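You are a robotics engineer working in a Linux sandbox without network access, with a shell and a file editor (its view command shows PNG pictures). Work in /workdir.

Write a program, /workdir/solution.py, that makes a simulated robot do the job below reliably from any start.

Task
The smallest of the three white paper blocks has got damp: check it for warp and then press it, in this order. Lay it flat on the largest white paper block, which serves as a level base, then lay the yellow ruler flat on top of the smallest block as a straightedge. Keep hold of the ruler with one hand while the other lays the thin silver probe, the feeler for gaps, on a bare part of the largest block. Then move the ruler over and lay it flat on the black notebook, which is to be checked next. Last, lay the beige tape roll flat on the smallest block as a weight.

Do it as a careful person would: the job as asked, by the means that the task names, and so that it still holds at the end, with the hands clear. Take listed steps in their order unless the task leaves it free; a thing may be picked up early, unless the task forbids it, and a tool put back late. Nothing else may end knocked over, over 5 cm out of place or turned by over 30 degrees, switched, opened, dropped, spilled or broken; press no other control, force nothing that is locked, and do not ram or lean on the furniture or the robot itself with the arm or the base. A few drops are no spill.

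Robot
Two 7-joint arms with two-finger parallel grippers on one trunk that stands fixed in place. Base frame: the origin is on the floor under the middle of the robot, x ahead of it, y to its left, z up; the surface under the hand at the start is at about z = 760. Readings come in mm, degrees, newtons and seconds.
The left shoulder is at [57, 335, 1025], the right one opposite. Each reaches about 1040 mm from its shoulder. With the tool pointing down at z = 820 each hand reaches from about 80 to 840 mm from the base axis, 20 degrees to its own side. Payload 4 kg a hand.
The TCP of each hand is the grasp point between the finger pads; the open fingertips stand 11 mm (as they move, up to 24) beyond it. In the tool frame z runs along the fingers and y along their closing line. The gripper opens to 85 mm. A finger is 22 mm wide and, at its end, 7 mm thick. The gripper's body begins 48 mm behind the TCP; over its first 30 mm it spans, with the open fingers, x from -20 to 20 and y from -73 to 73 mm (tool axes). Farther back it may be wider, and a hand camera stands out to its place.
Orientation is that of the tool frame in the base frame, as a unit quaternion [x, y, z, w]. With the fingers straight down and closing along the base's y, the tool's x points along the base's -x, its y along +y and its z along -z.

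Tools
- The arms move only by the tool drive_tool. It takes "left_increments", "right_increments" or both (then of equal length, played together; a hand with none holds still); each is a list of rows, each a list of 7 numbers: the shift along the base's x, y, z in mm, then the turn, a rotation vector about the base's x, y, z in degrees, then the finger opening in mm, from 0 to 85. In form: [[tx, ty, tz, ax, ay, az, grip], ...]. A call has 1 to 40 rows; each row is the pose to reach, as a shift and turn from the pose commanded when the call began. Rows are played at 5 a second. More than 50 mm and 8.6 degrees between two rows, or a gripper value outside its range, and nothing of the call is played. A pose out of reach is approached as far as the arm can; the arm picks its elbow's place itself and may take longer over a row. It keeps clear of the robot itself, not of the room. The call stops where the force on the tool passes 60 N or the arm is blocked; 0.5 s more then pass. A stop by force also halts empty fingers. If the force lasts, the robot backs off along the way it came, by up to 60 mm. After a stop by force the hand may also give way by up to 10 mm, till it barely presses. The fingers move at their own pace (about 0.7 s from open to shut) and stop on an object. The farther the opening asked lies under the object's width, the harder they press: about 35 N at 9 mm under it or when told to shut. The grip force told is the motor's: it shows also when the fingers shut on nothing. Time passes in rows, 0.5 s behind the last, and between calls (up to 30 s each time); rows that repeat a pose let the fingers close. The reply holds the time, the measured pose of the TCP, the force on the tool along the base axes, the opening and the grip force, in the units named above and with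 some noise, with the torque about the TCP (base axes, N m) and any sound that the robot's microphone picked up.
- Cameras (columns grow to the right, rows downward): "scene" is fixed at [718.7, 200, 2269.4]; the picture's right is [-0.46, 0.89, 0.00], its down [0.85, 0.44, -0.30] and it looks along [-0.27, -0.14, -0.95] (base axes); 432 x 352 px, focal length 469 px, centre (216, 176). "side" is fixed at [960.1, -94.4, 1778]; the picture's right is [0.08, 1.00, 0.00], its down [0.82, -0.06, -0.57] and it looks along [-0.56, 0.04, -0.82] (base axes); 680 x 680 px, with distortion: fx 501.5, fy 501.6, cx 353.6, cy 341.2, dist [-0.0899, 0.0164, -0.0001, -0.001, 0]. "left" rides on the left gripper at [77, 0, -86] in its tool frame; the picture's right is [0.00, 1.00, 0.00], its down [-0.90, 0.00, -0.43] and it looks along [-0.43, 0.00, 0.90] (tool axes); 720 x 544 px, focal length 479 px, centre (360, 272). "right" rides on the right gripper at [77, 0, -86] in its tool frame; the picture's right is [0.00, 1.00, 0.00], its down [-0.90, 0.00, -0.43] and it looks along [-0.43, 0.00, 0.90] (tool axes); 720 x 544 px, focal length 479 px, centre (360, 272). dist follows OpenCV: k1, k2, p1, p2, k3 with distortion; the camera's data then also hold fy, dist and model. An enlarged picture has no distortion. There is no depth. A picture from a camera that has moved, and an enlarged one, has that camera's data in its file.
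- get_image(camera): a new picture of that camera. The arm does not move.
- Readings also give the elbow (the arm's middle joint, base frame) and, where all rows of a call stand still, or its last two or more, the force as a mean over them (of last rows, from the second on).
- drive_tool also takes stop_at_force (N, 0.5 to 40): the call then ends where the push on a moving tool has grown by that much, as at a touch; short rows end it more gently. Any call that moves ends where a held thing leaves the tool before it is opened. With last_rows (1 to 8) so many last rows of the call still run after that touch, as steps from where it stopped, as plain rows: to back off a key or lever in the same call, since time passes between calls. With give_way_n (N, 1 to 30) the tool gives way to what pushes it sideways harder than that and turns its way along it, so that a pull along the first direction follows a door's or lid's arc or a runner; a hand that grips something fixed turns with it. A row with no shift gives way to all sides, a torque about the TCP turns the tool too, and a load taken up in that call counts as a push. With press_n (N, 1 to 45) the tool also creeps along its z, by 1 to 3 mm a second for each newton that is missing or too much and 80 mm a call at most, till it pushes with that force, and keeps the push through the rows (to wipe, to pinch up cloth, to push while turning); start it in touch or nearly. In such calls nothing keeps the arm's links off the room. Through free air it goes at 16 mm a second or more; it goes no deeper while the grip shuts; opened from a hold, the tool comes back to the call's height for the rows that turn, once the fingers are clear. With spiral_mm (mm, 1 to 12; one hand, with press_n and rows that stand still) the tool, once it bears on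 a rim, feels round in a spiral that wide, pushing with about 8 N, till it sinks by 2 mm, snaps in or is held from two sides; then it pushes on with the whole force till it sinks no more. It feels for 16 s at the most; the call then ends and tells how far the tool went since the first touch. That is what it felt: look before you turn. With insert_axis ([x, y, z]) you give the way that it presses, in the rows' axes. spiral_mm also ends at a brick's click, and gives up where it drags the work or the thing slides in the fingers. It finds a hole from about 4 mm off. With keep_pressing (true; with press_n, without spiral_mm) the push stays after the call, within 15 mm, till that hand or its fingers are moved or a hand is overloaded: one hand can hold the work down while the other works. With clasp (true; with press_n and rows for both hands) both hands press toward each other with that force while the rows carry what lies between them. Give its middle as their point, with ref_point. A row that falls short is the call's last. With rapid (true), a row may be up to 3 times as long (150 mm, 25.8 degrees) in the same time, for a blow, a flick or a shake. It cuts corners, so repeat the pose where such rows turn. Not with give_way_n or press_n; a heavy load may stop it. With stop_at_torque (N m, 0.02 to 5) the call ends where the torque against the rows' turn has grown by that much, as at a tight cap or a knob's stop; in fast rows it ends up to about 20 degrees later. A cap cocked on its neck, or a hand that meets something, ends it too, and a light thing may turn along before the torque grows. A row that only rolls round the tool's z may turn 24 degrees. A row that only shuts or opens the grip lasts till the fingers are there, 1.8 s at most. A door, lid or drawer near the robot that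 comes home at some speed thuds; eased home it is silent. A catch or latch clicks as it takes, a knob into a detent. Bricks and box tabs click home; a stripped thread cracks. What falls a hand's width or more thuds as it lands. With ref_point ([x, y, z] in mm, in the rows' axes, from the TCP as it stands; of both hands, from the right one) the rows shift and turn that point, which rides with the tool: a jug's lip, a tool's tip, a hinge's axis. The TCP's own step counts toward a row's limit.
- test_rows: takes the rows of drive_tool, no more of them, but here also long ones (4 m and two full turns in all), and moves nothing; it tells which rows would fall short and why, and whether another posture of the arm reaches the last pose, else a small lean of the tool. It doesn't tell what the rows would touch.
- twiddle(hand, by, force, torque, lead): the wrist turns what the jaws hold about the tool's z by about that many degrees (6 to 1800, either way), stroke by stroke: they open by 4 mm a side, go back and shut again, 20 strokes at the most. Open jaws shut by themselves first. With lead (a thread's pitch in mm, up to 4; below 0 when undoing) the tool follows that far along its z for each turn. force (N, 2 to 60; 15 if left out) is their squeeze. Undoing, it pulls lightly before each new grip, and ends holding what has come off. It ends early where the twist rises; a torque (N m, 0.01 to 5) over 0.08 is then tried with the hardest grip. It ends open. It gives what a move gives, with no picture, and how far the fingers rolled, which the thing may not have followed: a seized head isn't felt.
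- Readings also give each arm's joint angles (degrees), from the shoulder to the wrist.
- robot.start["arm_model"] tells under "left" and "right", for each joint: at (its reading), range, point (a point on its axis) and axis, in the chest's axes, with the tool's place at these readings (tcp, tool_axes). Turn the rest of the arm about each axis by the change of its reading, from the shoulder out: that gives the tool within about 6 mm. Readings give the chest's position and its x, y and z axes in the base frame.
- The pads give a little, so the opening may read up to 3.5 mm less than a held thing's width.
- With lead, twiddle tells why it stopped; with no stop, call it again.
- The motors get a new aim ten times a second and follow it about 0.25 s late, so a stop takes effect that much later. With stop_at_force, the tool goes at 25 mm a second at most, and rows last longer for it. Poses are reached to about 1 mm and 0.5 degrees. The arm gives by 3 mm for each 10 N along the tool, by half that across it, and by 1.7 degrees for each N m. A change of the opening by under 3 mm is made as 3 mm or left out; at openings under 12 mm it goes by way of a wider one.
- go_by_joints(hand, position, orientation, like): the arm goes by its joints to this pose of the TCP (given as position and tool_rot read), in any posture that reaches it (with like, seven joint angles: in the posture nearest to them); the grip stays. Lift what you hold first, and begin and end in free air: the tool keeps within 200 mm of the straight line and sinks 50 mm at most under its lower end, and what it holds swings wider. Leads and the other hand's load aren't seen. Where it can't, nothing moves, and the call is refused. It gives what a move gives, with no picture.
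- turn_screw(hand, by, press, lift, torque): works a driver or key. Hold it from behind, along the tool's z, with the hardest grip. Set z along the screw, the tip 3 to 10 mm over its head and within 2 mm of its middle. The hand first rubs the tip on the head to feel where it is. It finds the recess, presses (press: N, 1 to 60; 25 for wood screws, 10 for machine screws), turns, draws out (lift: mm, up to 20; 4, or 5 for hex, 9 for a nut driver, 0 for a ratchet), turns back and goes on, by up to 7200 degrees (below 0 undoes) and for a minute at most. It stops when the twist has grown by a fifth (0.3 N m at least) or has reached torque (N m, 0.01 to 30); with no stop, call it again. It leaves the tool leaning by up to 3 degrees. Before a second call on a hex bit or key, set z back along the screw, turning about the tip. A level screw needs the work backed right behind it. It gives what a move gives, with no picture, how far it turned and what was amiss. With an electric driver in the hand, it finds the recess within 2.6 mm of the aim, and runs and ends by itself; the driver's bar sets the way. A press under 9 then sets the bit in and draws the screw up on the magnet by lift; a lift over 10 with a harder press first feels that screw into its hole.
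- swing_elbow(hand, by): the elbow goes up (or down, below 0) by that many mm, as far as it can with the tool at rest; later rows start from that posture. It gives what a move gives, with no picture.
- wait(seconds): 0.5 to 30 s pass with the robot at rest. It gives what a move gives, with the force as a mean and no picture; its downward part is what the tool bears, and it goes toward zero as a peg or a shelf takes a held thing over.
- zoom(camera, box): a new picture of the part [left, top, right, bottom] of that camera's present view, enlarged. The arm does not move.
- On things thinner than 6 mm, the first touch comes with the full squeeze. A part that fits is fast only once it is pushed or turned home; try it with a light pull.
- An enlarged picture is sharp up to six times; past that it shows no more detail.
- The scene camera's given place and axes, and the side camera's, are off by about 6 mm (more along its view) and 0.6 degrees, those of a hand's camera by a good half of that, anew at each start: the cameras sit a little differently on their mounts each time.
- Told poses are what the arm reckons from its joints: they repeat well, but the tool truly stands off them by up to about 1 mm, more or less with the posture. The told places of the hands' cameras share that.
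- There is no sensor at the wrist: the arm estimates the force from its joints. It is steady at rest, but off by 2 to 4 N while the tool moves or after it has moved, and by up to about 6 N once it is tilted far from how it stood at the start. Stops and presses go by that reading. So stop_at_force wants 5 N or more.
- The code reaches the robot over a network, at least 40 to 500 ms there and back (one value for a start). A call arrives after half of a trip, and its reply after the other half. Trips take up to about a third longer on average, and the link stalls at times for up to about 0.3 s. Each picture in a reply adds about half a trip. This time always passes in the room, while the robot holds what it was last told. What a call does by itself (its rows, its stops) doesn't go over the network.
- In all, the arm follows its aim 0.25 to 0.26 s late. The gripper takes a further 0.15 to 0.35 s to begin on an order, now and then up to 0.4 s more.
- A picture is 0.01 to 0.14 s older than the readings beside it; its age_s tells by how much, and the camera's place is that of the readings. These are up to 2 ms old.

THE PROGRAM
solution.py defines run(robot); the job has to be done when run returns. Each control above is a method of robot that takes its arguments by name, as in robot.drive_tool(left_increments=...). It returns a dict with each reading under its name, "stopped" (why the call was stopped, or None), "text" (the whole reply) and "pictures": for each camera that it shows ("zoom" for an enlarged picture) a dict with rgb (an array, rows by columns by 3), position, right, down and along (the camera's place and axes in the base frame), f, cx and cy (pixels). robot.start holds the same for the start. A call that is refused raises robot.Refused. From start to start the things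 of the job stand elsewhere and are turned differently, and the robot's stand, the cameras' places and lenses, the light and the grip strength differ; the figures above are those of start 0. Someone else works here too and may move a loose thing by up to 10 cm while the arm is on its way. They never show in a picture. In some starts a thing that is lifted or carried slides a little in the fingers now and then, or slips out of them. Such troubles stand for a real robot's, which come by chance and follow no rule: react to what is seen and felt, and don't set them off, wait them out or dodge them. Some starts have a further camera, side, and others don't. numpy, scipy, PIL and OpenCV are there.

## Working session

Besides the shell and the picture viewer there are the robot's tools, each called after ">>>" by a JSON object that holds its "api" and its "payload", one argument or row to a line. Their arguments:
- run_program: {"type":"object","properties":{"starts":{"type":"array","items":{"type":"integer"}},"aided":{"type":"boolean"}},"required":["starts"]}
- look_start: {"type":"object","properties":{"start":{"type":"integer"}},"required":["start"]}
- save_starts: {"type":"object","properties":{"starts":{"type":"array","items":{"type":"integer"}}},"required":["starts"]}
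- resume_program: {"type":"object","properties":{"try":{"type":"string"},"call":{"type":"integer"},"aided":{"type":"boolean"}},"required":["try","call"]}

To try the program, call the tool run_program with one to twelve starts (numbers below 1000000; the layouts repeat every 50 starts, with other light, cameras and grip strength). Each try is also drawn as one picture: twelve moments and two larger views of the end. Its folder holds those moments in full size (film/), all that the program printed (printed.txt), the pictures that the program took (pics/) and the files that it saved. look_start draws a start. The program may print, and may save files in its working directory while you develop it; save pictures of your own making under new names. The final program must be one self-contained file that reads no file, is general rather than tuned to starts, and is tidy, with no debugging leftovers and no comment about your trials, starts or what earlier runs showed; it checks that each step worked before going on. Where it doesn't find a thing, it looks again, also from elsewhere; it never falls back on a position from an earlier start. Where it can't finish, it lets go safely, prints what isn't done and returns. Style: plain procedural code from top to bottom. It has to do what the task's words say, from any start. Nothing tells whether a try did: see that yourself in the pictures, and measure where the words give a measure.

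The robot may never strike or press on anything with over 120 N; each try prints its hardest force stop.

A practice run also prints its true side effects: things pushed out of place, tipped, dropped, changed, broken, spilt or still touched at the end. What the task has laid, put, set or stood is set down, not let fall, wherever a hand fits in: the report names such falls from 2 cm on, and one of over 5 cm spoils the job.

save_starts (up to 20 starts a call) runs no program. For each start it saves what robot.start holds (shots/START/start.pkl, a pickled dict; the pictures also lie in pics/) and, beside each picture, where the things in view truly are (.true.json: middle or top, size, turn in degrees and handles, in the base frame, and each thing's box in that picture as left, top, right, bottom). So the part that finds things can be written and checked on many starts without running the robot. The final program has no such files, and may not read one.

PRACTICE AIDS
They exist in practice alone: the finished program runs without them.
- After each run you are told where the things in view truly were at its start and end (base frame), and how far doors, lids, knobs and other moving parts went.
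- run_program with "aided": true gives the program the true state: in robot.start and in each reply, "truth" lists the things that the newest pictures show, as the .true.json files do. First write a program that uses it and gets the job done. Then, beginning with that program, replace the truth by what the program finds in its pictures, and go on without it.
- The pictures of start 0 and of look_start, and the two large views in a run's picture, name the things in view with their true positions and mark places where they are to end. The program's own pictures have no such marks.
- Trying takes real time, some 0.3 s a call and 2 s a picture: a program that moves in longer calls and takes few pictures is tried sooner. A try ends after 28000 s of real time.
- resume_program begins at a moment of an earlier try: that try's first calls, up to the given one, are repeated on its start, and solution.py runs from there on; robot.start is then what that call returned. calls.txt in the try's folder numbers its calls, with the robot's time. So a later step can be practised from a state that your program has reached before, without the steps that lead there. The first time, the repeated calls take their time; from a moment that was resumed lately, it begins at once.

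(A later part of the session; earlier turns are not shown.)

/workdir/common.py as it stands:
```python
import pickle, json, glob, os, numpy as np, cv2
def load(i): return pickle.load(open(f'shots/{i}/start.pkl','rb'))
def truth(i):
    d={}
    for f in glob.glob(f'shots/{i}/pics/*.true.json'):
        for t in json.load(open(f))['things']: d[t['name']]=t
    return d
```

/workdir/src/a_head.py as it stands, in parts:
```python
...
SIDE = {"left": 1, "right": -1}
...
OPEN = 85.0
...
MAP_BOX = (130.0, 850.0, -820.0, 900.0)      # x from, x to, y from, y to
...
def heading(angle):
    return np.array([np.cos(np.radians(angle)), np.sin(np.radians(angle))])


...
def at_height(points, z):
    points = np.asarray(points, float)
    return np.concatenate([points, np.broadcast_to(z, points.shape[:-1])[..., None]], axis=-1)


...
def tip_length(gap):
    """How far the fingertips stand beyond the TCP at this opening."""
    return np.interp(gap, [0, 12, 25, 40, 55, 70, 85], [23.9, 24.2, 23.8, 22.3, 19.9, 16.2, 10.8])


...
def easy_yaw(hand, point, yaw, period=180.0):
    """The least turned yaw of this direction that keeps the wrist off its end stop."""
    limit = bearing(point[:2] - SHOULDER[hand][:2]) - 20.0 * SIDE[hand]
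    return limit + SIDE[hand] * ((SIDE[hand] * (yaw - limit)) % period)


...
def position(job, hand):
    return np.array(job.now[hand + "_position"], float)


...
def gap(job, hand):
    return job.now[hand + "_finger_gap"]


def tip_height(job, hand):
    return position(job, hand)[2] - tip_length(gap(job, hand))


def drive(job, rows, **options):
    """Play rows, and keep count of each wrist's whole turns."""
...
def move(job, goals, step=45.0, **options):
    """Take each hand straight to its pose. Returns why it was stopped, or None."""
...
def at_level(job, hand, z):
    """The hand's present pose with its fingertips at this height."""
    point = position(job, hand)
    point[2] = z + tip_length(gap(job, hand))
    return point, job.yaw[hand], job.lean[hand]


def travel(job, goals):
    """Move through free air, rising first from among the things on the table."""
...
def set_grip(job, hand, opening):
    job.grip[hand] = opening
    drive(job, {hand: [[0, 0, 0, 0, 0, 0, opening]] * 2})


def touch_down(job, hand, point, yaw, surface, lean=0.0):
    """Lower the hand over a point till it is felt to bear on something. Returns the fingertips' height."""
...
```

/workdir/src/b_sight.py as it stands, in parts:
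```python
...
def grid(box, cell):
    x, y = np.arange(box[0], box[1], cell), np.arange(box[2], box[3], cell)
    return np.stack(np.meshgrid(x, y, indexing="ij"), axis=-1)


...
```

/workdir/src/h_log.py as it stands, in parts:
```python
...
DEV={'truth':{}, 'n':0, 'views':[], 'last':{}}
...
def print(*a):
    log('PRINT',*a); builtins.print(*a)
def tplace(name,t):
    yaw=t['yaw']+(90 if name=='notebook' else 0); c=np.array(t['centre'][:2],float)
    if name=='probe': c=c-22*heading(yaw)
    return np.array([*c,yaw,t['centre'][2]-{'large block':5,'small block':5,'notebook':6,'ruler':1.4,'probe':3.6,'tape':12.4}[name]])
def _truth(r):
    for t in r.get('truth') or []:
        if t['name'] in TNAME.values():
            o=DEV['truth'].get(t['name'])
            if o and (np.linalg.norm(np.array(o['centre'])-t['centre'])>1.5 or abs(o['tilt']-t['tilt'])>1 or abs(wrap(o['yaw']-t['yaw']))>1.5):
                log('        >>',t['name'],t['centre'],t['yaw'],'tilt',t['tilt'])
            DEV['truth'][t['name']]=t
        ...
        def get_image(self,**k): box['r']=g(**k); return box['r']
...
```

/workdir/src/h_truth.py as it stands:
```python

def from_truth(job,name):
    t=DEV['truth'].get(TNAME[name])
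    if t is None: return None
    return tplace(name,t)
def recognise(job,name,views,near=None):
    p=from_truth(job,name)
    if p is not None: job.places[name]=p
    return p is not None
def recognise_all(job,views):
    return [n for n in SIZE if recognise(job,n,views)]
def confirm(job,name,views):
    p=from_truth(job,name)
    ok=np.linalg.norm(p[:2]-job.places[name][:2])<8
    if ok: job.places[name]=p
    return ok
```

```bash
cd /workdir && cat base.py; grep -n -A14 "pick_up left ruler" runs/007_start15/log.txt | cut -c1-170 | head -70
```

```text
import numpy as np, cv2, time
from scipy.spatial.transform import Rotation as Rot
S={}
def note(r):
    S['r']=r; return r
def pose(h):
    r=S['r']; return np.array(r[h+'_position'],float), Rot.from_quat(r[h+'_tool_rot'])
def down(yaw, lean=0):
    return Rot.from_euler('z',yaw,degrees=True)*Rot.from_euler('y',180+lean,degrees=True)
def go(robot, step=45, turn=8, hold=0, **kw):
    t={h:kw.pop(h) for h in ('left','right') if h in kw}
    n=1; d={}
    for h,(p,R,g) in t.items():
        p0,R0=pose(h); dp=np.array(p)-p0; dr=(R*R0.inv()).as_rotvec(degrees=True) if R is not None else np.zeros(3)
        d[h]=(dp,dr,g); n=max(n,int(np.ceil(np.linalg.norm(dp)/step)),int(np.ceil(np.linalg.norm(dr)/turn)))
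    a={h+'_increments':[[*map(float,dp*min(1,(i+1)/n)),*map(float,dr*min(1,(i+1)/n)),g] for i in range(n+hold)] for h,(dp,dr,g) in d.items()}
    return note(robot.drive_tool(**a,**kw))
def show(tag,hs=('left','right')):
    r=S['r']; print(tag,'t',r['time'],'stop',r['stopped'],*[f"| {h[0]} {r[h+'_position']} F{r[h+'_contact_force']} T{r[h+'_ft_torque']} gap {r[h+'_finger_gap']} gf {r[h+'_grip_force']}" for h in hs])
72:pick_up left ruler
73-   grip ruler mid [0. 0.] turn 0.0 open 46.0 free 25.6
74-    38 t66.0 pick_up |l [510.0, 399.7, 846.2] y90 F[-0.4, 0.5, 0.6] g46.1 
75-    view 11 left still_there ruler
76-   confirm ruler True [510.0, 400.0, -90.0, 759.6] ERR [0.0, 0.0, 0.0, 0.0] cpu 0.0
77-try_pinch left ruler
78-    40 t67.5 try_pinch |l [509.5, 400.0, 802.0] y90 F[-0.8, -0.5, -0.7] g46.1 
79-    41 t69.9 touch_down |l [510.0, 399.6, 781.8] y90 F[0.1, 1.4, 1.5] g46.1 stopped in row 9 (left hand): touch
80-    42 t70.7 try_pinch |l [510.4, 400.5, 783.9] y90 F[0.6, 0.9, 0.2] g46.1 
81-    43 t72.8 set_grip |l [510.6, 399.9, 786.7] y90 F[0.0, -1.1, 5.5] g22.3 
82-        >> ruler [520.0, 400.0, 761.0] -90.0 tilt 0
83-PRINT The ruler is not in the left hand.
84-  -> try_pinch False
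85-find left ruler
86-    44 t74.5 find |l [509.8, 400.2, 816.5] y90 F[-1.1, 0.4, 0.0] g85.3 
```

View /workdir/start0/pics/000_left.png

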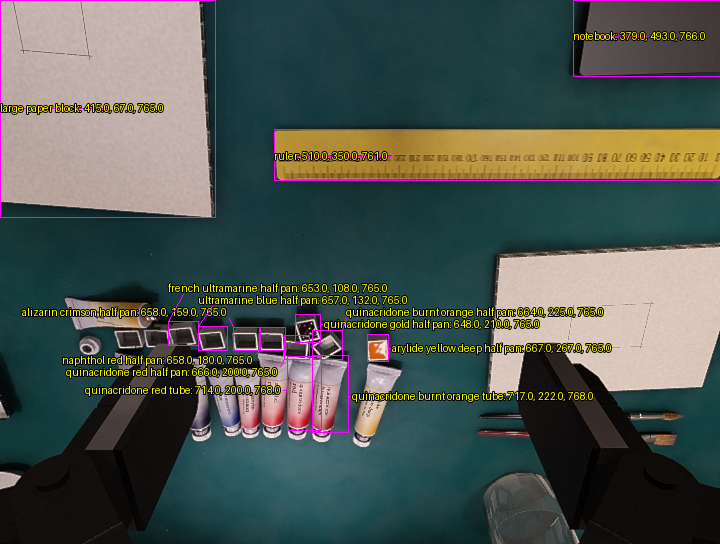

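```bash
cd /workdir && cat > src/x_exp.py <<'EOF'
def run(robot):
    job = SimpleNamespace(robot=robot, now=robot.start, places={}, clasping=False,
        taken=np.ones(grid(MAP_BOX, 1.0).shape[:2], bool), mat=None,
        mount={hand: np.zeros(6) for hand in SIDE}, grip=dict.fromkeys(SIDE, OPEN),
        yaw=dict.fromkeys(SIDE, 0.0), lean=dict.fromkeys(SIDE, 0.0), held=dict.fromkeys(SIDE), hang={}, offset={})
    _truth(robot.start)
    h='left'
    def tr():
        _truth(robot.get_image(camera=h)); return DEV['truth']['ruler']
    pl=tplace('ruler',DEV['truth']['ruler']); home=pl.copy()
    yaw=easy_yaw(h,pl,pl[2])
    job.grip[h]=44
    # look at the ruler's end from low down
    end=pl[:2]+156*heading(yaw)
    travel(job,{h:(at_height(pl[:2]+120*heading(yaw),830),yaw,0)})
    z=robot.zoom(camera=h,box=[240,100,480,280])
    cv2.imwrite('end1.png',np.asarray(z['pictures']['zoom']['rgb'])[...,::-1])
    travel(job,{h:(at_height(pl[:2]-150*heading(yaw),800),yaw,0)})
    z=robot.get_image(camera=h)
    cv2.imwrite('end2.png',np.asarray(z['pictures'][h]['rgb'])[...,::-1])
    for lv,ask in [(0.6,32),(0.0,32),(-0.5,32),(-1.0,32),(0.0,22),(-0.5,22),(-1.0,22),(-0.5,30),(-0.5,32.5),(0.3,32.5)]:
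        job.grip[h]=44
        pl=tplace('ruler',tr()); yaw=easy_yaw(h,pl,pl[2])
        travel(job,{h:(at_height(pl[:2],800),yaw,0)})
        s=touch_down(job,h,pl[:2],yaw,760)
        f0=job.now['left_contact_force'][2]
        level=s+lv
        for _ in range(3):
            rise = level + tip_length(34) - position(job, h)[2]
            if abs(rise) < 0.2: break
            drive(job, {h: [[0, 0, rise, 0, 0, 0, job.grip[h]]]})
        z0=position(job,h)[2]
        set_grip(job,h,ask)
        g1,z1,f1,gf=gap(job,h),position(job,h)[2],job.now['left_contact_force'][2],job.now['left_grip_force']
        job.held[h]='ruler'
        move(job,{h:at_level(job,h,796)},step=8); g2=gap(job,h); t2=tr(); tip2=tip_height(job,h)
        for d in ((-60,-80),(0,0)):
            move(job,{h:(at_height(home[:2]+d,position(job,h)[2]),yaw+(30 if d[0] else 0),0)},step=25)
        robot.wait(seconds=5)
        drive(job,{h:[[0,0,0,0,0,0,ask]]})
        g3=gap(job,h); t3=tr()
        s2=touch_down(job,h,home[:2],yaw,760)
        print(f'lv {lv} ask {ask}: surf {s:.1f} F{f0} z {z0}->{z1} F{f1} gap {g1} gf {gf} | lifted gap {g2} tip {tip2:.1f} ruler z {t2["centre"][2]} tilt {t2["tilt"]} | after {g3} z {t3["centre"][2]} tilt {t3["tilt"]} | down {s2:.1f}')
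        set_grip(job,h,44); job.held[h]=None
        move(job,{h:at_level(job,h,800)},step=15)
EOF
cat src/a_head.py src/b_sight.py src/d_look.py src/e_job.py src/h_truth.py src/h_log.py src/x_exp.py > solution.py; python3 -m py_compile solution.py
```

```text
(no output)
```

>>> {"api": "run_program", "payload": {
  "starts": [15,3],
  "aided": true
}}

```text
start 15: the program ran to its end; ended at 245 s after 169 calls; force stops 0; side effects: none; picture: runs/008_start15/film.png
truly, at the start (base frame, mm): postcard block middle [402.0, -142.0, 765.0], turned -25.0 degrees; large paper block middle [463.0, 102.0, 765.0], turned 84.0 degrees; ruler middle [510.0, 400.0, 761.0], turned -90.0 degrees; stirring probe middle [510.0, -150.0, 764.0], turned -90.0 degrees; notebook middle [369.0, 395.0, 766.0], turned 173.0 degrees; masking tape middle [497.0, -462.0, 772.0], turned 32.0 degrees; quinacridone gold half pan middle [648.0, 260.0, 765.0], turned 12.0 degrees; quinacridone burnt orange half pan middle [664.0, 275.0, 765.0], turned -55.0 degrees; arylide yellow deep half pan middle [667.0, 317.0, 765.0], turned 4.0 degrees; quinacridone red half pan middle [666.0, 250.0, 765.0], turned -98.0 degrees; naphthol red half pan middle [658.0, 230.0, 765.0], turned -92.0 degrees; burnt sienna tube middle [628.0, -188.0, 768.0], turned -94.0 degrees; cerulean blue tube middle [634.0, -225.0, 768.0], turned -87.0 degrees; alizarin crimson half pan middle [658.0, 209.0, 765.0], turned -91.0 degrees; fine marker middle [634.0, -297.0, 765.0], turned -96.0 degrees; ultramarine blue half pan middle [657.0, 182.0, 765.0], turned -84.0 degrees
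truly, at the end (base frame, mm): postcard block middle [402.0, -142.0, 765.0], turned -25.0 degrees; large paper block middle [463.0, 102.0, 765.0], turned 84.0 degrees; ruler middle [509.0, 400.0, 761.0], turned -91.0 degrees; stirring probe middle [510.0, -150.0, 764.0], turned -90.0 degrees; notebook middle [369.0, 395.0, 766.0], turned 173.0 degrees; masking tape middle [497.0, -462.0, 772.0], turned 32.0 degrees; watercolor block middle [645.0, 500.0, 765.0], turned -87.0 degrees; arylide yellow deep half pan middle [667.0, 317.0, 765.0], turned 4.0 degrees; quinacridone gold half pan middle [648.0, 260.0, 765.0], turned 12.0 degrees; quinacridone burnt orange half pan middle [664.0, 275.0, 765.0], turned -55.0 degrees; quinacridone red half pan middle [666.0, 250.0, 765.0], turned -98.0 degrees; naphthol red half pan middle [658.0, 230.0, 765.0], turned -92.0 degrees; arylide yellow deep tube middle [724.0, 314.0, 768.0], turned -105.0 degrees; burnt sienna tube middle [628.0, -188.0, 768.0], turned -94.0 degrees; cerulean blue tube middle [634.0, -225.0, 768.0], turned -87.0 degrees; alizarin crimson half pan middle [658.0, 209.0, 765.0], turned -91.0 degrees
lv 0.6 ask 32: surf 760.4 F1.2 z 784.0->784.0 F0.9 gap 33.9 gf 16.3 | lifted gap 33.9 tip 795.9 ruler z 796.0 tilt 0 | after 22.3 z 761.0 tilt 0 | down 763.2
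lv 0.0 ask 32: surf 760.4 F1.1 z 783.1->783.5 F0.6 gap 33.9 gf 17.4 | lifted gap 33.9 tip 796.1 ruler z 797.0 tilt 0 | after 33.9 z 797.0 tilt 0 | down 760.2
lv -0.5 ask 32: surf 760.4 F0.5 z 782.9->783.3 F1.6 gap 33.9 gf 16.8 | lifted gap 33.9 tip 795.1 ruler z 796.0 tilt 0 | after 33.9 z 796.0 tilt 0 | down 760.3
lv -1.0 ask 32: surf 760.4 F-0.3 z 783.1->783.4 F1.8 gap 33.9 gf 17.4 | lifted gap 33.9 tip 795.8 ruler z 797.0 tilt 0 | after 33.9 z 797.0 tilt 0 | down 760.5
lv 0.0 ask 22: surf 760.4 F0.4 z 784.1->786.8 F5.1 gap 22.3 gf 0.0 | lifted gap 22.3 tip 793.0 ruler z 761.0 tilt 0 | after 22.3 z 761.0 tilt 0 | down 763.2
lv -0.5 ask 22: surf 760.2 F0.6 z 782.7->783.2 F0.6 gap 33.9 gf 27.1 | lifted gap 33.9 tip 795.8 ruler z 797.0 tilt 0 | after 33.9 z 797.0 tilt 0 | down 760.5
lv -1.0 ask 22: surf 760.3 F1.1 z 782.0->783.2 F2.9 gap 33.9 gf 26.6 | lifted gap 33.9 tip 795.7 ruler z 797.0 tilt 0 | after 33.9 z 796.0 tilt 0 | down 760.5
lv -0.5 ask 30: surf 760.3 F1.1 z 783.1->783.3 F-0.3 gap 33.9 gf 17.9 | lifted gap 33.9 tip 795.9 ruler z 797.0 tilt 0 | after 33.9 z 797.0 tilt 0 | down 760.4
lv -0.5 ask 32.5: surf 760.5 F0.1 z 783.3->783.4 F1.7 gap 33.9 gf 17.6 | lifted gap 33.9 tip 795.7 ruler z 797.0 tilt 0 | after 33.9 z 796.0 tilt 1 | down 760.5
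lv 0.3 ask 32.5: surf 760.2 F1.2 z 783.0->783.3 F-0.6 gap 33.9 gf 16.2 | lifted gap 33.9 tip 795.9 ruler z 797.0 tilt 0 | after 33.9 z 797.0 tilt 0 | down 760.5

start 3: the program ran to its end; ended at 250 s after 173 calls; force stops 0; side effects: none; picture: runs/008_start3/film.png
truly, at the start (base frame, mm): postcard block middle [575.0, -175.0, 765.0], turned -170.0 degrees; large paper block middle [523.0, 128.0, 765.0], turned 155.0 degrees; ruler middle [527.0, 438.0, 761.0], turned -142.0 degrees; stirring probe middle [643.0, -356.0, 764.0], turned 89.0 degrees; notebook middle [481.0, 647.0, 766.0], turned -87.0 degrees; masking tape middle [496.0, -342.0, 772.0], turned -32.0 degrees; quinacridone gold half pan middle [748.0, 260.0, 765.0], turned 12.0 degrees; quinacridone burnt orange half pan middle [764.0, 275.0, 765.0], turned -56.0 degrees; arylide yellow deep half pan middle [767.0, 316.0, 765.0], turned 4.0 degrees; naphthol red half pan middle [758.0, 230.0, 765.0], turned -92.0 degrees; quinacridone red half pan middle [767.0, 249.0, 765.0], turned -98.0 degrees; alizarin crimson half pan middle [758.0, 209.0, 765.0], turned -91.0 degrees; ultramarine blue half pan middle [757.0, 182.0, 765.0], turned -84.0 degrees; french ultramarine half pan middle [753.0, 158.0, 765.0], turned -84.0 degrees; quinacridone gold tube middle [734.0, 106.0, 766.0], turned 3.0 degrees; sap green half pan middle [755.0, 138.0, 765.0], turned -92.0 degrees
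truly, at the end (base frame, mm): postcard block middle [575.0, -175.0, 765.0], turned -170.0 degrees; large paper block middle [523.0, 128.0, 765.0], turned 155.0 degrees; ruler middle [529.0, 435.0, 761.0], turned -142.0 degrees; stirring probe middle [643.0, -356.0, 764.0], turned 89.0 degrees; notebook middle [481.0, 647.0, 766.0], turned -87.0 degrees; masking tape middle [496.0, -342.0, 772.0], turned -32.0 degrees; watercolor block middle [745.0, 500.0, 765.0], turned -87.0 degrees; arylide yellow deep half pan middle [767.0, 316.0, 765.0], turned 4.0 degrees; quinacridone gold half pan middle [748.0, 260.0, 765.0], turned 12.0 degrees; sponge middle [715.0, 655.0, 776.0]; quinacridone burnt orange half pan middle [764.0, 275.0, 765.0], turned -56.0 degrees; quinacridone red half pan middle [767.0, 249.0, 765.0], turned -98.0 degrees; naphthol red half pan middle [758.0, 230.0, 765.0], turned -92.0 degrees; round brush middle [843.0, 501.0, 764.0], turned 91.0 degrees; arylide yellow deep tube middle [824.0, 313.0, 768.0], turned -105.0 degrees; alizarin crimson half pan middle [758.0, 209.0, 765.0], turned -91.0 degrees
lv 0.6 ask 32: surf 760.3 F2.4 z 782.8->783.5 F0.6 gap 34.0 gf 18.7 | lifted gap 34.0 tip 795.8 ruler z 797.0 tilt 0 | after 34.0 z 796.0 tilt 0 | down 760.4
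lv 0.0 ask 32: surf 760.2 F3.1 z 783.1->783.3 F3.5 gap 34.0 gf 18.9 | lifted gap 34.0 tip 795.6 ruler z 797.0 tilt 0 | after 34.0 z 797.0 tilt 0 | down 760.3
lv -0.5 ask 32: surf 760.0 F1.7 z 783.0->783.4 F2.0 gap 34.0 gf 19.0 | lifted gap 34.0 tip 795.1 ruler z 796.0 tilt 1 | after 34.0 z 796.0 tilt 1 | down 760.4
lv -1.0 ask 32: surf 760.2 F3.1 z 781.9->783.2 F3.5 gap 34.0 gf 18.9 | lifted gap 34.0 tip 794.8 ruler z 796.0 tilt 0 | after 34.0 z 796.0 tilt 1 | down 760.5
lv 0.0 ask 22: surf 760.2 F3.2 z 783.0->783.3 F2.2 gap 34.0 gf 28.8 | lifted gap 34.0 tip 796.0 ruler z 797.0 tilt 0 | after 34.0 z 797.0 tilt 0 | down 760.4
lv -0.5 ask 22: surf 760.2 F1.0 z 783.2->783.4 F1.9 gap 34.0 gf 28.5 | lifted gap 34.0 tip 795.9 ruler z 797.0 tilt 0 | after 34.0 z 796.0 tilt 0 | down 760.4
lv -1.0 ask 22: surf 760.1 F2.4 z 781.8->783.4 F3.1 gap 34.0 gf 28.7 | lifted gap 34.0 tip 795.2 ruler z 796.0 tilt 0 | after 34.0 z 796.0 tilt 1 | down 760.6
lv -0.5 ask 30: surf 760.3 F2.9 z 783.1->783.3 F0.6 gap 34.0 gf 19.0 | lifted gap 34.0 tip 795.4 ruler z 796.0 tilt 0 | after 34.0 z 796.0 tilt 1 | down 760.3
lv -0.5 ask 32.5: surf 760.2 F1.5 z 782.8->783.2 F0.4 gap 34.0 gf 18.1 | lifted gap 34.0 tip 795.9 ruler z 797.0 tilt 0 | after 34.0 z 797.0 tilt 0 | down 760.3
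lv 0.3 ask 32.5: surf 760.0 F2.3 z 783.9->785.6 F3.8 gap 32.4 gf 0.5 | lifted gap 32.0 tip 794.3 ruler z 761.0 tilt 0 | after 32.0 z 761.0 tilt 0 | down 762.9
```

View /workdir/runs/008_start15/end1.png

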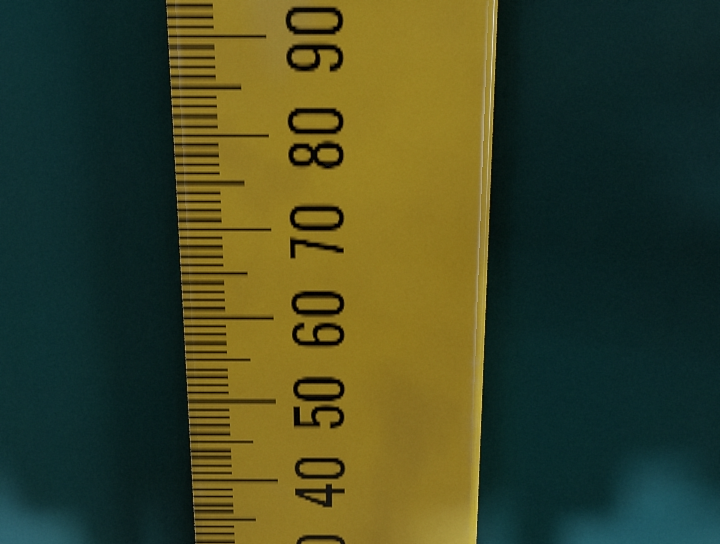

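View /workdir/runs/008_start15/end2.png

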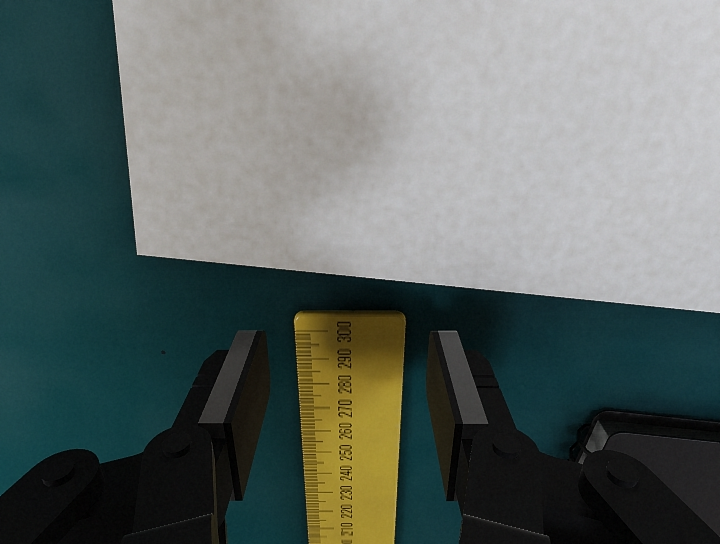

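```bash
cd /workdir && head -30 runs/007_start8/log.txt | cut -c1-330; echo; python3 -c "
from common import *
s=load(0); print(s['arm_model'])
import pickle
for d in ['007_start8','007_start1','007_start20','007_start10']:
    V=pickle.load(open(f'runs/{d}/views.pkl','rb'))
    print(d)
    for v in V[:7]: print(v['hand'],v['now'][v['hand']+'_position'],v['now'][v['hand']+'_joint angles'],v['now'][v['hand']+'_elbow'])
"
```

```text
survey
    1 t2.2 survey |l [379.9, 150.3, 1130.1] y-10 F[2.1, -2.4, -0.5] g85.3 |r [379.5, -149.9, 1130.2] y10 F[0.4, -1.5, 1.4] g85.3 
    view 0 left survey None
    view 1 right survey None
    4 t4.2 survey |l [420.1, 166.2, 1130.6] y30 F[-0.1, -2.5, -0.6] g85.3 |r [416.5, -164.8, 1128.8] y-26 F[-0.1, 0.1, -0.6] g85.3  right hand out of reach, approached as far as the arm can: row 6 (row 6: joint 6, 7 at its end (1 is at the shoulder); short by 5.0 mm and 4.0 degrees)
    view 2 left survey None
    view 3 right survey None
    7 t9.0 survey |l [379.7, 519.1, 1129.8] y15 F[2.9, -0.3, 0.1] g85.3 |r [378.9, -520.7, 1129.9] y-15 F[-0.5, -1.3, 0.5] g85.3 
    view 4 left survey None
    view 5 right survey None
recognise_all
   recognise large block True [500.0, -77.0, 80.0, 760.0] ERR [0.0, 0.0, 0.0, 0.0] cpu 0.0
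   recognise small block True [542.0, -320.0, -81.0, 760.0] ERR [0.0, 0.0, 0.0, 0.0] cpu 0.0
   recognise notebook True [482.0, 294.0, -86.0, 760.0] ERR [0.0, 0.0, 0.0, 0.0] cpu 0.0
   recognise ruler True [610.0, 300.0, -90.0, 759.6] ERR [0.0, 0.0, 0.0, 0.0] cpu 0.0
   recognise probe True [603.0, -427.0, -180.0, 760.4] ERR [0.0, 0.0, 0.0, 0.0] cpu 0.0
   recognise tape True [509.0, -547.0, 176.0, 759.6] ERR [0.0, 0.0, 0.0, 0.0] cpu 0.0
   recognise_all large block True [500.0, -77.0, 80.0, 760.0] ERR [0.0, 0.0, 0.0, 0.0] cpu 0.0
   recognise_all small block True [542.0, -320.0, -81.0, 760.0] ERR [0.0, 0.0, 0.0, 0.0] cpu 0.0
   recognise_all notebook True [482.0, 294.0, -86.0, 760.0] ERR [0.0, 0.0, 0.0, 0.0] cpu 0.0
   recognise_all ruler True [610.0, 300.0, -90.0, 759.6] ERR [0.0, 0.0, 0.0, 0.0] cpu 0.0
   recognise_all probe True [603.0, -427.0, -180.0, 760.4] ERR [0.0, 0.0, 0.0, 0.0] cpu 0.0
   recognise_all tape True [509.0, -547.0, 176.0, 759.6] ERR [0.0, 0.0, 0.0, 0.0] cpu 0.0
slide_free right small block
    10 t12.3 slide_free |r [504.6, -364.9, 911.8] y-66 F[-0.2, -0.5, 0.4] g0.0  right hand out of reach, approached as far as the arm can: row 8 (row 8: joint 6, 7 at its end (1 is at the shoulder); short by 10.0 mm and 2.0 degrees)
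    view 6 right still_there small block
   confirm small block True [542.0, -320.0, -81.0, 760.0] ERR [0.0, 0.0, 0.0, 0.0] cpu 0.0
    12 t13.6 touch_down |r [504.8, -365.3, 907.1] y-66 F[-0.4, -1.2, 0.1] g0.0  right hand out of reach, approached as far as the arm can: row 3 (row 3: joint 6, 7 at its end (1 is at the shoulder); short by 4.0 mm and 1.0 degrees)
    13 t14.4 touch_down |r [503.7, -364.6, 903.9] y-66 F[-1.7, -1.0, 1.9] g0.0  right hand out of reach, approached as far as the arm can: row 1 (row 1: joint 6, 7 at its end (1 is at the shoulder); short by 47.0 mm and 5.0 degrees)
PRINT Stopped: row 1 steps farther than a row can; nothing moved. Not done: lay the small block on the large one; hold the ruler on it and lay the probe; lay the ruler on the notebook; lay the tape on the small block.

{'left': {'at': [-28.69, 40.25, -70.93, 83.51, 38.03, 82.79, 137.54], 'range': [[-175.0, 175.0], [-126.0, 126.0], [-175.0, 175.0], [2.0, 145.0], [-175.0, 175.0], [-117.0, 117.0], [-175.0, 175.0]], 'point': [[60.0, 330.0, -128.4], [57.4, 334.7, 0.0], [173.6, 405.6, 160.6], [289.8, 466.8, 325.0], [439.4, 323.2, 303.2], [516.9, 252.1, 290.1], [517.1, 251.8, 122.6]], 'axis': [[0.0, 0.0, -1.0], [-0.4801, 0.8772, 0.0], [0.5668, 0.3102, 0.7632], [0.4759, 0.6329, -0.6107], [0.7323, -0.6697, -0.1235], [0.675, 0.7378, 0.0009], [0.0021, -0.0007, -1.0]], 'slides': [False, False, False, False, False, False, False], 'tcp': [517.4, 251.8, -19.4], 'tool_axes': [[-1.0, -0.0002, -0.0021], [-0.0002, 1.0, -0.0007], [0.0021, -0.0007, -1.0]]}, 'right': {'at': [-2.3, 18.82, -38.89, 85.16, 11.85, 80.17, 142.87], 'range': [[-175.0, 175.0], [-126.0, 126.0], [-175.0, 175.0], [2.0, 145.0], [-175.0, 175.0], [-117.0, 117.0], [-175.0, 175.0]], 'point': [[60.0, -330.0, -128.4], [59.8, -335.4, 0.0], [127.3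, -344.5, 199.1], [191.6, -342.1, 399.6], [351.8, -213.0, 365.3], [434.9, -149.9, 347.3], [434.8, -149.7, 179.8]], 'axis': [[0.0, 0.0, 1.0], [0.0401, 0.9992, 0.0], [-0.3223, 0.0129, -0.9465], [-0.5626, 0.8016, 0.2025], [-0.7858, -0.5945, 0.1704], [-0.6034, 0.7975, 0.0001], [-0.0003, -0.0004, 1.0]], 'slides': [False, False, False, False, False, False, False], 'tcp': [434.9, -149.7, 37.8], 'tool_axes': [[-1.0, 0.0004, -0.0003], [0.0004, 1.0, 0.0004], [0.0003, 0.0004, -1.0]]}}
007_start8
left [379.9, 150.3, 1130.1] [9.5, 8.5, -23.6, 82.6, 3.5, 89.7, 157.0] [120.0, 326.0, 1441.1]
right [379.5, -149.9, 1130.2] [91.4, 19.1, 87.2, 84.9, -18.9, 93.9, -175.8] [67.9, -185.8, 1420.0]
left [420.1, 166.2, 1130.6] [11.0, 12.1, -17.4, 77.9, 3.7, 90.6, 122.2] [146.0, 319.0, 1437.1]
right [416.5, -164.8, 1128.8] [72.7, 49.1, 119.3, 81.1, -48.4, 117.4, -175.4] [170.0, -27.0, 1296.1]
left [379.7, 519.1, 1129.8] [-81.9, 20.0, -73.4, 81.2, 19.2, 92.7, 175.3] [69.9, 467.9, 1422.0]
right [378.9, -520.7, 1129.9] [29.1, 27.7, 97.6, 84.0, -27.8, 99.2, -130.3] [242.1, -243.1, 1394.0]
right [504.6, -364.9, 911.8] [35.5, 81.4, 119.9, 100.0, -74.9, 117.3, -175.3] [407.9, -100.2, 1082.0]
007_start1
left [379.5, 150.3, 1129.9] [-11.1, 12.0, -50.9, 82.2, 9.3, 90.2, 150.7] [140.1, 354.1, 1437.0]
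right [379.8, -149.7, 1130.4] [-21.1, 17.6, -69.5, 81.6, 16.6, 92.1, 143.0] [170.0, -382.9, 1427.9]
left [480.7, 189.6, 1130.0] [0.2, 20.3, -28.1, 68.6, 9.1, 93.3, 64.1] [203.0, 336.1, 1420.0]
right [480.3, -190.2, 1129.3] [-6.8, 21.8, -40.0, 69.1, 13.9, 93.3, 59.9] [211.0, -354.9, 1416.8]
left [379.2, 520.8, 1130.0] [-83.3, 21.0, -75.9, 81.3, 20.2, 92.8, 174.0] [67.1, 474.9, 1420.0]
right [379.6, -520.4, 1130.6] [-84.5, 26.3, -85.1, 81.0, 26.2, 95.7, 167.8] [66.0, -511.0, 1405.0]
left [515.8, -191.5, 851.9] [26.9, 61.5, -47.0, 58.6, 37.4, 60.3, 106.0] [390.9, 170.1, 1229.1]
007_start20
left [379.6, 150.6, 1130.2] [0.9, 9.2, -34.1, 82.7, 5.2, 89.5, 155.3] [124.0, 335.0, 1440.9]
right [379.6, -150.4, 1130.2] [91.8, 25.6, 97.1, 85.1, -25.5, 97.3, -167.7] [67.0, -141.9, 1400.9]
left [420.7, 165.8, 1129.6] [3.7, 13.3, -27.2, 77.5, 5.8, 90.8, 119.8] [153.9, 330.1, 1434.9]
right [415.6, -164.3, 1128.8] [72.7, 48.8, 118.9, 81.1, -48.3, 117.5, -175.0] [169.1, -28.1, 1297.0]
left [379.5, 520.5, 1130.2] [-83.0, 20.4, -74.6, 81.2, 19.4, 92.6, 175.2] [67.2, 471.0, 1420.9]
right [379.6, -521.0, 1130.2] [29.2, 27.7, 97.6, 84.0, -27.8, 98.9, -130.5] [241.9, -242.9, 1394.9]
left [338.1, -95.5, 850.2] [26.6, 39.2, -41.1, 104.7, 38.0, 34.5, 75.9] [297.9, 219.1, 1354.0]
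007_start10
left [379.6, 150.3, 1129.8] [-4.4, 10.5, -41.9, 82.3, 7.3, 90.0, 153.0] [132.2, 343.0, 1439.0]
right [380.3, -149.6, 1129.9] [-10.1, 11.7, -49.2, 82.2, 8.8, 90.0, 151.4] [137.8, -352.1, 1438.0]
left [480.3, 189.8, 1130.4] [4.0, 18.9, -21.8, 69.5, 7.0, 92.2, 65.9] [193.9, 327.0, 1423.9]
right [480.4, -190.5, 1130.2] [0.7, 20.2, -26.9, 68.6, 8.5, 93.4, 64.2] [202.1, -334.1, 1421.1]
left [380.3, 520.4, 1129.9] [-82.2, 20.2, -73.6, 81.1, 19.2, 92.6, 175.5] [69.1, 470.0, 1422.0]
right [380.0, -519.2, 1129.6] [-83.8, 22.7, -79.1, 81.3, 22.2, 93.6, 172.3] [66.1, -487.1, 1414.9]
left [466.6, -199.3, 850.1] [26.5, 65.9, -56.9, 55.7, 40.0, 69.3, 137.8] [405.0, 166.8, 1200.9]
```

```bash
cd /workdir && python3 -c "
from common import *
for i in range(30):
    s=load(i); print(i,*[(np.round(s[h+'_position']).astype(int).tolist(),np.round(s[h+'_joint angles']).astype(int).tolist()) for h in ('left','right')], np.round(s['chest position']).tolist())
print([k for k in s])
"; sed -n 1,200p runs/007_start3/log.txt | grep -n -B12 -A6 "would meet" | cut -c1-260 | head -50
```

```text
0 ([517, 252, 1005], [-29, 40, -71, 84, 38, 83, 138]) ([435, -150, 1063], [-2, 19, -39, 85, 12, 80, 143]) [0.0, 0.0, 1025.0]
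1 ([510, 188, 1013], [-8, 30, -42, 81, 20, 77, 145]) ([496, -222, 1000], [-22, 33, -59, 87, 28, 76, 140]) [-0.0, 0.0, 1025.0]
2 ([489, 236, 1032], [-14, 23, -39, 85, 15, 77, 154]) ([450, -93, 1048], [17, 22, -22, 80, 8, 79, 142]) [-0.0, -0.0, 1025.0]
3 ([538, 304, 962], [-31, 40, -61, 86, 36, 75, 147]) ([502, -207, 1018], [-17, 31, -53, 83, 25, 78, 143]) [0.0, -0.0, 1025.0]
4 ([496, 223, 998], [-13, 27, -41, 88, 18, 72, 150]) ([506, -199, 983], [-14, 33, -50, 86, 26, 73, 141]) [0.0, 0.0, 1025.0]
5 ([515, 175, 983], [-6, 32, -41, 83, 21, 72, 143]) ([438, -140, 1071], [0, 19, -37, 83, 12, 82, 142]) [-0.0, 0.0, 1025.0]
6 ([431, 159, 1062], [-2, 17, -37, 87, 10, 80, 145]) ([544, -311, 983], [-31, 40, -61, 82, 35, 78, 149]) [0.0, -0.0, 1025.0]
7 ([495, 223, 1044], [-26, 35, -69, 81, 32, 86, 137]) ([510, -187, 1022], [-10, 31, -47, 80, 22, 79, 144]) [0.0, -0.0, 1025.0]
8 ([453, 77, 1064], [19, 23, -22, 75, 9, 83, 140]) ([552, -340, 1009], [29, 32, 52, 80, -25, 80, -157]) [-0.0, 0.0, 1025.0]
9 ([521, 155, 1019], [-3, 32, -42, 76, 21, 80, 142]) ([537, -312, 972], [-30, 38, -56, 85, 32, 75, 151]) [0.0, 0.0, 1025.0]
10 ([482, 250, 1070], [-14, 20, -35, 82, 11, 82, 159]) ([429, -165, 1057], [-9, 18, -45, 88, 13, 79, 143]) [-0.0, 0.0, 1025.0]
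11 ([565, 272, 965], [-28, 50, -72, 79, 47, 84, 138]) ([426, -172, 1061], [-10, 18, -45, 88, 12, 79, 144]) [-0.0, 0.0, 1025.0]
12 ([503, 206, 1026], [-15, 30, -50, 82, 23, 79, 144]) ([522, -151, 999], [0, 32, -36, 78, 18, 76, 144]) [-0.0, -0.0, 1025.0]
13 ([497, 221, 976], [-26, 42, -73, 90, 40, 79, 130]) ([421, -184, 1068], [-20, 19, -58, 89, 16, 81, 141]) [0.0, 0.0, 1025.0]
14 ([494, 226, 998], [-12, 26, -38, 88, 16, 72, 152]) ([539, -218, 982], [-16, 37, -53, 81, 30, 76, 143]) [0.0, 0.0, 1025.0]
15 ([551, 299, 967], [-33, 50, -76, 82, 48, 84, 138]) ([499, -217, 971], [-18, 32, -51, 90, 26, 70, 142]) [-0.0, 0.0, 1025.0]
16 ([500, 214, 984], [-13, 29, -42, 88, 20, 70, 147]) ([508, -195, 963], [-12, 33, -47, 88, 25, 70, 141]) [0.0, 0.0, 1025.0]
17 ([509, 191, 986], [-5, 29, -34, 85, 17, 71, 148]) ([486, -243, 1047], [-31, 35, -74, 84, 33, 86, 138]) [0.0, 0.0, 1025.0]
18 ([488, 239, 1043], [-25, 28, -58, 84, 24, 81, 146]) ([433, -156, 1059], [-6, 19, -44, 87, 13, 80, 142]) [0.0, 0.0, 1025.0]
19 ([444, 119, 1057], [8, 21, -31, 82, 11, 80, 142]) ([549, -303, 968], [-31, 43, -65, 83, 39, 79, 145]) [-0.0, 0.0, 1025.0]
20 ([537, 88, 981], [12, 36, -27, 72, 16, 76, 141]) ([546, -377, 971], [33, 41, 70, 86, -39, 80, -141]) [-0.0, -0.0, 1025.0]
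21 ([426, 173, 1062], [-5, 16, -37, 88, 10, 79, 147]) ([483, -249, 1019], [-24, 27, -54, 88, 22, 76, 148]) [-0.0, 0.0, 1025.0]
22 ([502, 210, 1021], [-8, 26, -36, 83, 16, 76, 151]) ([514, -178, 1019], [-9, 31, -46, 79, 22, 79, 143]) [0.0, -0.0, 1025.0]
23 ([510, 189, 1014], [-4, 28, -34, 82, 16, 76, 149]) ([510, -189, 1001], [-12, 32, -49, 83, 24, 76, 142]) [-0.0, -0.0, 1025.0]
24 ([443, 123, 1059], [6, 20, -32, 82, 11, 80, 142]) ([508, -193, 992], [-13, 32, -49, 84, 25, 74, 142]) [0.0, -0.0, 1025.0]
25 ([504, 202, 985], [-6, 28, -35, 87, 16, 70, 150]) ([529, -336, 1005], [-38, 39, -68, 82, 36, 82, 150]) [0.0, -0.0, 1025.0]
26 ([495, 223, 1058], [-25, 33, -68, 79, 31, 87, 139]) ([513, -181, 987], [-10, 33, -47, 84, 24, 74, 141]) [0.0, -0.0, 1025.0]
27 ([501, 209, 1039], [-10, 26, -40, 81, 17, 79, 150]) ([473, -269, 1028], [-38, 38, -81, 89, 37, 85, 135]) [0.0, 0.0, 1025.0]
28 ([503, 206, 1024], [-9, 26, -38, 82, 16, 77, 150]) ([458, -292, 1063], [-44, 34, -84, 87, 34, 89, 140]) [-0.0, 0.0, 1025.0]
29 ([519, 160, 1008], [-3, 32, -40, 78, 20, 77, 143]) ([428, -168, 1059], [-9, 18, -44, 88, 13, 79, 144]) [0.0, 0.0, 1025.0]
['stopped', 'text', 'time', 'left_position', 'left_tool_rot', 'left_contact_force', 'left_ft_torque', 'left_finger_gap', 'left_grip_force', 'left_joint angles', 'left_elbow', 'right_position', 'right_tool_rot', 'right_contact_force', 'right_ft_torque', 'right_finger_gap', 'right_grip_force', 'right_joint angles', 'right_elbow', 'chest position', 'chest axes', 'pictures', 'arm_model']
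```

```bash
cd /workdir && grep -n "meet\|other arm" runs/*/log.txt | cut -c1-330 | head; echo; grep -n -A22 "lay_on right large" runs/007_start3/log.txt | cut -c1-230 | head -50
```

```text
runs/007_start3/log.txt:214:    109 t170.4 let_go |r [450.1, 213.1, 845.3] y65 F[-1.6, 0.0, 0.8] g17.9  right hand out of reach, approached as far as the arm can: row 4 (row 4: the arm would meet the other arm; short by 8.0 mm and 0.0 degrees)
runs/007_start3/log.txt:217:    111 t171.4 park |r [450.4, 212.9, 845.4] y65 F[-1.5, -0.1, 0.9] g17.9  right hand out of reach, approached as far as the arm can: row 1 (row 1: the arm would meet the other arm; short by 42.0 mm and 7.0 degrees)
runs/007_start3/log.txt:222:    113 t174.8 lay_on |l [554.4, 158.4, 819.0] y76 F[1.5, -1.7, 0.0] g34.0  left hand out of reach, approached as far as the arm can: row 3 (row 3: the arm would meet the other arm; short by 25.0 mm and 5.0 degrees)
runs/007_start3/log.txt:225:    114 t175.6 find |l [551.6, 171.2, 827.5] y75 F[3.2, -1.4, -2.7] g34.0  left hand out of reach, approached as far as the arm can: row 1 (row 1: the arm would meet the other arm; short by 8.0 mm and 0.0 degrees)
runs/007_start3/log.txt:229:    116 t176.6 lay_on |l [551.6, 171.3, 827.2] y75 F[3.5, -1.4, -2.8] g34.0  left hand out of reach, approached as far as the arm can: row 1 (row 1: the arm would meet the other arm; short by 24.0 mm and 5.0 degrees)
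runs/007_start3/log.txt:231:    117 t178.2 find |l [523.8, 267.5, 890.7] y68 F[1.8, 0.7, -0.6] g34.0  left hand out of reach, approached as far as the arm can: row 5 (row 5: the arm would meet the other arm; short by 6.0 mm and 0.0 degrees)

202:lay_on right large block
203-    104 t161.1 lay_on |r [439.7, -105.9, 819.5] y-10 F[0.5, -0.6, 1.2] g6.0 
204-        >> stirring probe [394.0, -100.0, 799.0] 170.0 tilt 5
205-    105 t164.4 lay_on |r [450.2, 212.1, 820.1] y65 F[1.3, -0.9, 1.3] g6.0 
206-        >> stirring probe [435.0, 169.0, 800.0] -115.0 tilt 10
207-    view 27 right still_there large block
208-   confirm large block True [523.0, 128.0, 155.0, 760.0] ERR [0.0, 0.0, 0.0, 0.0] cpu 0.0
209-    107 t167.6 touch_down |r [450.0, 213.6, 794.8] y65 F[-1.0, -0.1, 1.3] g6.0 stopped in row 12 (right hand): touch
210-        >> stirring probe [434.0, 170.0, 775.0] -115.0 tilt 10
211-  -> lay_on True
212-    108 t169.0 set_grip |r [450.3, 213.6, 795.7] y65 F[-0.5, -0.3, 2.2] g17.7 
213-        >> stirring probe [433.0, 171.0, 773.0] -115.0 tilt 30
214-    109 t170.4 let_go |r [450.1, 213.1, 845.3] y65 F[-1.6, 0.0, 0.8] g17.9  right hand out of reach, approached as far as the arm can: row 4 (row 4: the arm would meet the other arm; short by 8.0 mm and 0.0 degrees)
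215-    view 28 right still_there probe
216-   confirm probe True [442.3, 190.9, -115.0, 769.4] ERR [0.0, 0.0, 0.0, 0.0] cpu 0.0
217-    111 t171.4 park |r [450.4, 212.9, 845.4] y65 F[-1.5, -0.1, 0.9] g17.9  right hand out of reach, approached as far as the arm can: row 1 (row 1: the arm would meet the other arm; short by 42.0 mm and 7.0 degrees)
218-move_onto left ruler notebook
219-lay_on left notebook
220-    112 t172.4 lay_on |l [562.0, 109.2, 818.7] y65 F[0.8, 0.7, -1.7] g34.0 
221-        >> ruler [561.0, 108.0, 796.0] -115.0 tilt 0
222-    113 t174.8 lay_on |l [554.4, 158.4, 819.0] y76 F[1.5, -1.7, 0.0] g34.0  left hand out of reach, approached as far as the arm can: row 3 (row 3: the arm would meet the other arm; short by 25.0 mm and 5.0 degrees)
223-        >> ruler [554.0, 157.0, 797.0] -104.0 tilt 0
224-find left notebook
```

```bash
cd /workdir && grep -n -A42 "pick_up right probe" runs/007_start2/log.txt | cut -c1-170 | head -64
```

```text
55:pick_up right probe
56-   grip probe mid [-12.   0.] turn 0.0 open 18.5 free 9.8
57-    28 t49.4 pick_up |r [566.5, -230.2, 848.9] y-90 F[0.3, 0.4, 0.1] g18.5 
58-    view 10 right still_there probe
59-   confirm probe True [566.0, -218.0, 90.0, 760.4] ERR [0.0, 0.0, 0.0, 0.0] cpu 0.0
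60-try_pinch right probe
61-    30 t50.8 try_pinch |r [565.5, -229.2, 808.6] y-90 F[-1.3, -1.3, 0.5] g18.5 
62-        >> stirring probe [556.0, -127.0, 763.0] 89.0 tilt 30
63-    31 t53.6 touch_down |r [566.1, -230.0, 784.2] y-90 F[-1.1, -1.2, 2.0] g18.5 stopped in row 11 (right hand): touch
64-        >> stirring probe [555.0, -118.0, 763.0] 89.0 tilt 30
65-    32 t54.3 try_pinch |r [566.2, -230.0, 784.2] y-90 F[-0.8, -1.3, 1.5] g18.5 
66-    33 t55.1 try_pinch |r [566.1, -229.9, 785.4] y-90 F[-0.5, -0.1, 1.3] g18.5 
67-    34 t55.9 try_pinch |r [566.1, -229.9, 785.3] y-90 F[-0.7, -0.1, 1.0] g18.5 
68-    35 t57.2 set_grip |r [566.1, -229.9, 785.3] y-90 F[-0.8, 0.0, 1.1] g0.0 
69-PRINT The probe is not in the right hand.
70-  -> try_pinch False
71-find right probe
72-    36 t58.4 find |r [565.6, -230.4, 820.1] y-90 F[-1.1, 0.1, -1.2] g85.2 
73-    37 t61.8 find |r [496.8, -222.0, 1103.9] y3 F[0.5, -0.2, -0.7] g85.2 
74-    view 11 right find probe
75-   recognise probe True [554.6, -140.0, 89.0, 759.4] ERR [0.0, 0.0, 0.0, 0.0] cpu 0.0
76-   grip probe mid [24.  0.] turn 0.0 open 18.5 free 6.0
77-    39 t65.5 pick_up |r [555.3, -115.7, 849.2] y-91 F[-0.9, -1.0, -0.9] g18.5 
78-    view 12 right still_there probe
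79-   confirm probe True [554.6, -140.0, 89.0, 759.4] ERR [0.0, 0.0, 0.0, 0.0] cpu 0.0
80-try_pinch right probe
81-    41 t66.8 try_pinch |r [555.4, -115.5, 807.4] y-91 F[-0.6, -0.5, 1.3] g18.5 
82-    42 t69.5 touch_down |r [555.4, -116.2, 784.3] y-91 F[0.2, 0.2, 2.0] g18.5 stopped in row 10 (right hand): touch
83-    43 t70.4 try_pinch |r [555.3, -116.2, 784.3] y-91 F[0.3, 0.2, 1.0] g18.5 
84-    44 t71.1 try_pinch |r [555.5, -116.3, 785.4] y-91 F[-0.7, -0.5, -0.5] g18.5 
85-    45 t71.9 try_pinch |r [555.4, -116.3, 785.2] y-91 F[-0.7, -0.5, -0.4] g18.5 
86-    46 t73.5 set_grip |r [556.8, -115.5, 790.2] y-91 F[-1.1, 0.0, 6.7] g0.0 
87-        >> stirring probe [557.0, -118.0, 763.0] 89.0 tilt 3
88-PRINT The probe is not in the right hand.
89-  -> try_pinch False
90-find right probe
91-    47 t75.2 find |r [555.4, -116.2, 814.7] y-91 F[-0.5, -1.0, -1.1] g85.2 
92-        >> stirring probe [556.0, -118.0, 763.0] 89.0 tilt 30
93-    48 t78.9 find |r [486.3, -153.7, 1104.5] y11 F[-0.4, -0.6, -0.9] g85.2 
94-    view 13 right find probe
95-   recognise probe True [555.6, -140.0, 89.0, 759.4] ERR [0.0, 0.0, 0.0, 0.0] cpu 0.0
96-   grip probe mid [0. 0.] turn 0.0 open 18.5 free 25.4
97-    50 t82.9 pick_up |r [555.8, -139.5, 848.2] y-91 F[0.3, -0.1, -0.1] g17.9 
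```

```bash
cd /workdir && cat > vv.py <<'EOF'
import pickle,sys,cv2,numpy as np,glob
def rgb(v): return cv2.imdecode(v['pic']['rgb'],1)
def sheet(ims,cols,out,scale=1.0):
    ims=[cv2.resize(i,None,fx=scale,fy=scale,interpolation=cv2.INTER_AREA) if scale!=1 else i for i in ims]
    while len(ims)%cols: ims.append(np.zeros_like(ims[0]))
    cv2.imwrite(out,np.vstack([np.hstack(ims[i:i+cols]) for i in range(0,len(ims),cols)])[...,::-1])
if __name__=='__main__':
    d=glob.glob('runs/'+sys.argv[1]+'*')[0]; V=pickle.load(open(d+'/views.pkl','rb'))
    if len(sys.argv)==2:
        for i,v in enumerate(V): print(i,v['hand'],v['who'],v['subject'],v['held'])
    else:
        idx=[int(a) for a in sys.argv[3:]]; ims=[]
        for i in idx:
            im=rgb(V[i]).copy(); cv2.putText(im,f"{i} {V[i]['subject']}",(5,25),0,0.8,(255,0,255),2); ims.append(im)
        sheet(ims,min(len(ims),3 if len(ims)>4 else 2),'v/s.png',float(sys.argv[2]))
EOF
python3 vv.py 007_start1/ 2>/dev/null | head -40; python3 vv.py 007_start1/ 0.75 0 2 4 1 3 5
```

```text
Traceback (most recent call last):
  File "/workdir/vv.py", line 8, in <module>
    d=glob.glob('runs/'+sys.argv[1]+'*')[0]; V=pickle.load(open(d+'/views.pkl','rb'))
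                                                           ~~~~^^^^^^^^^^^^^^^^^^^^^
NotADirectoryError: [Errno 20] Not a directory: 'runs/007_start1/log.txt/views.pkl'
```

View /workdir/v/s.png

```text
The path /workdir/v/s.png does not exist. Please provide a valid path.
```

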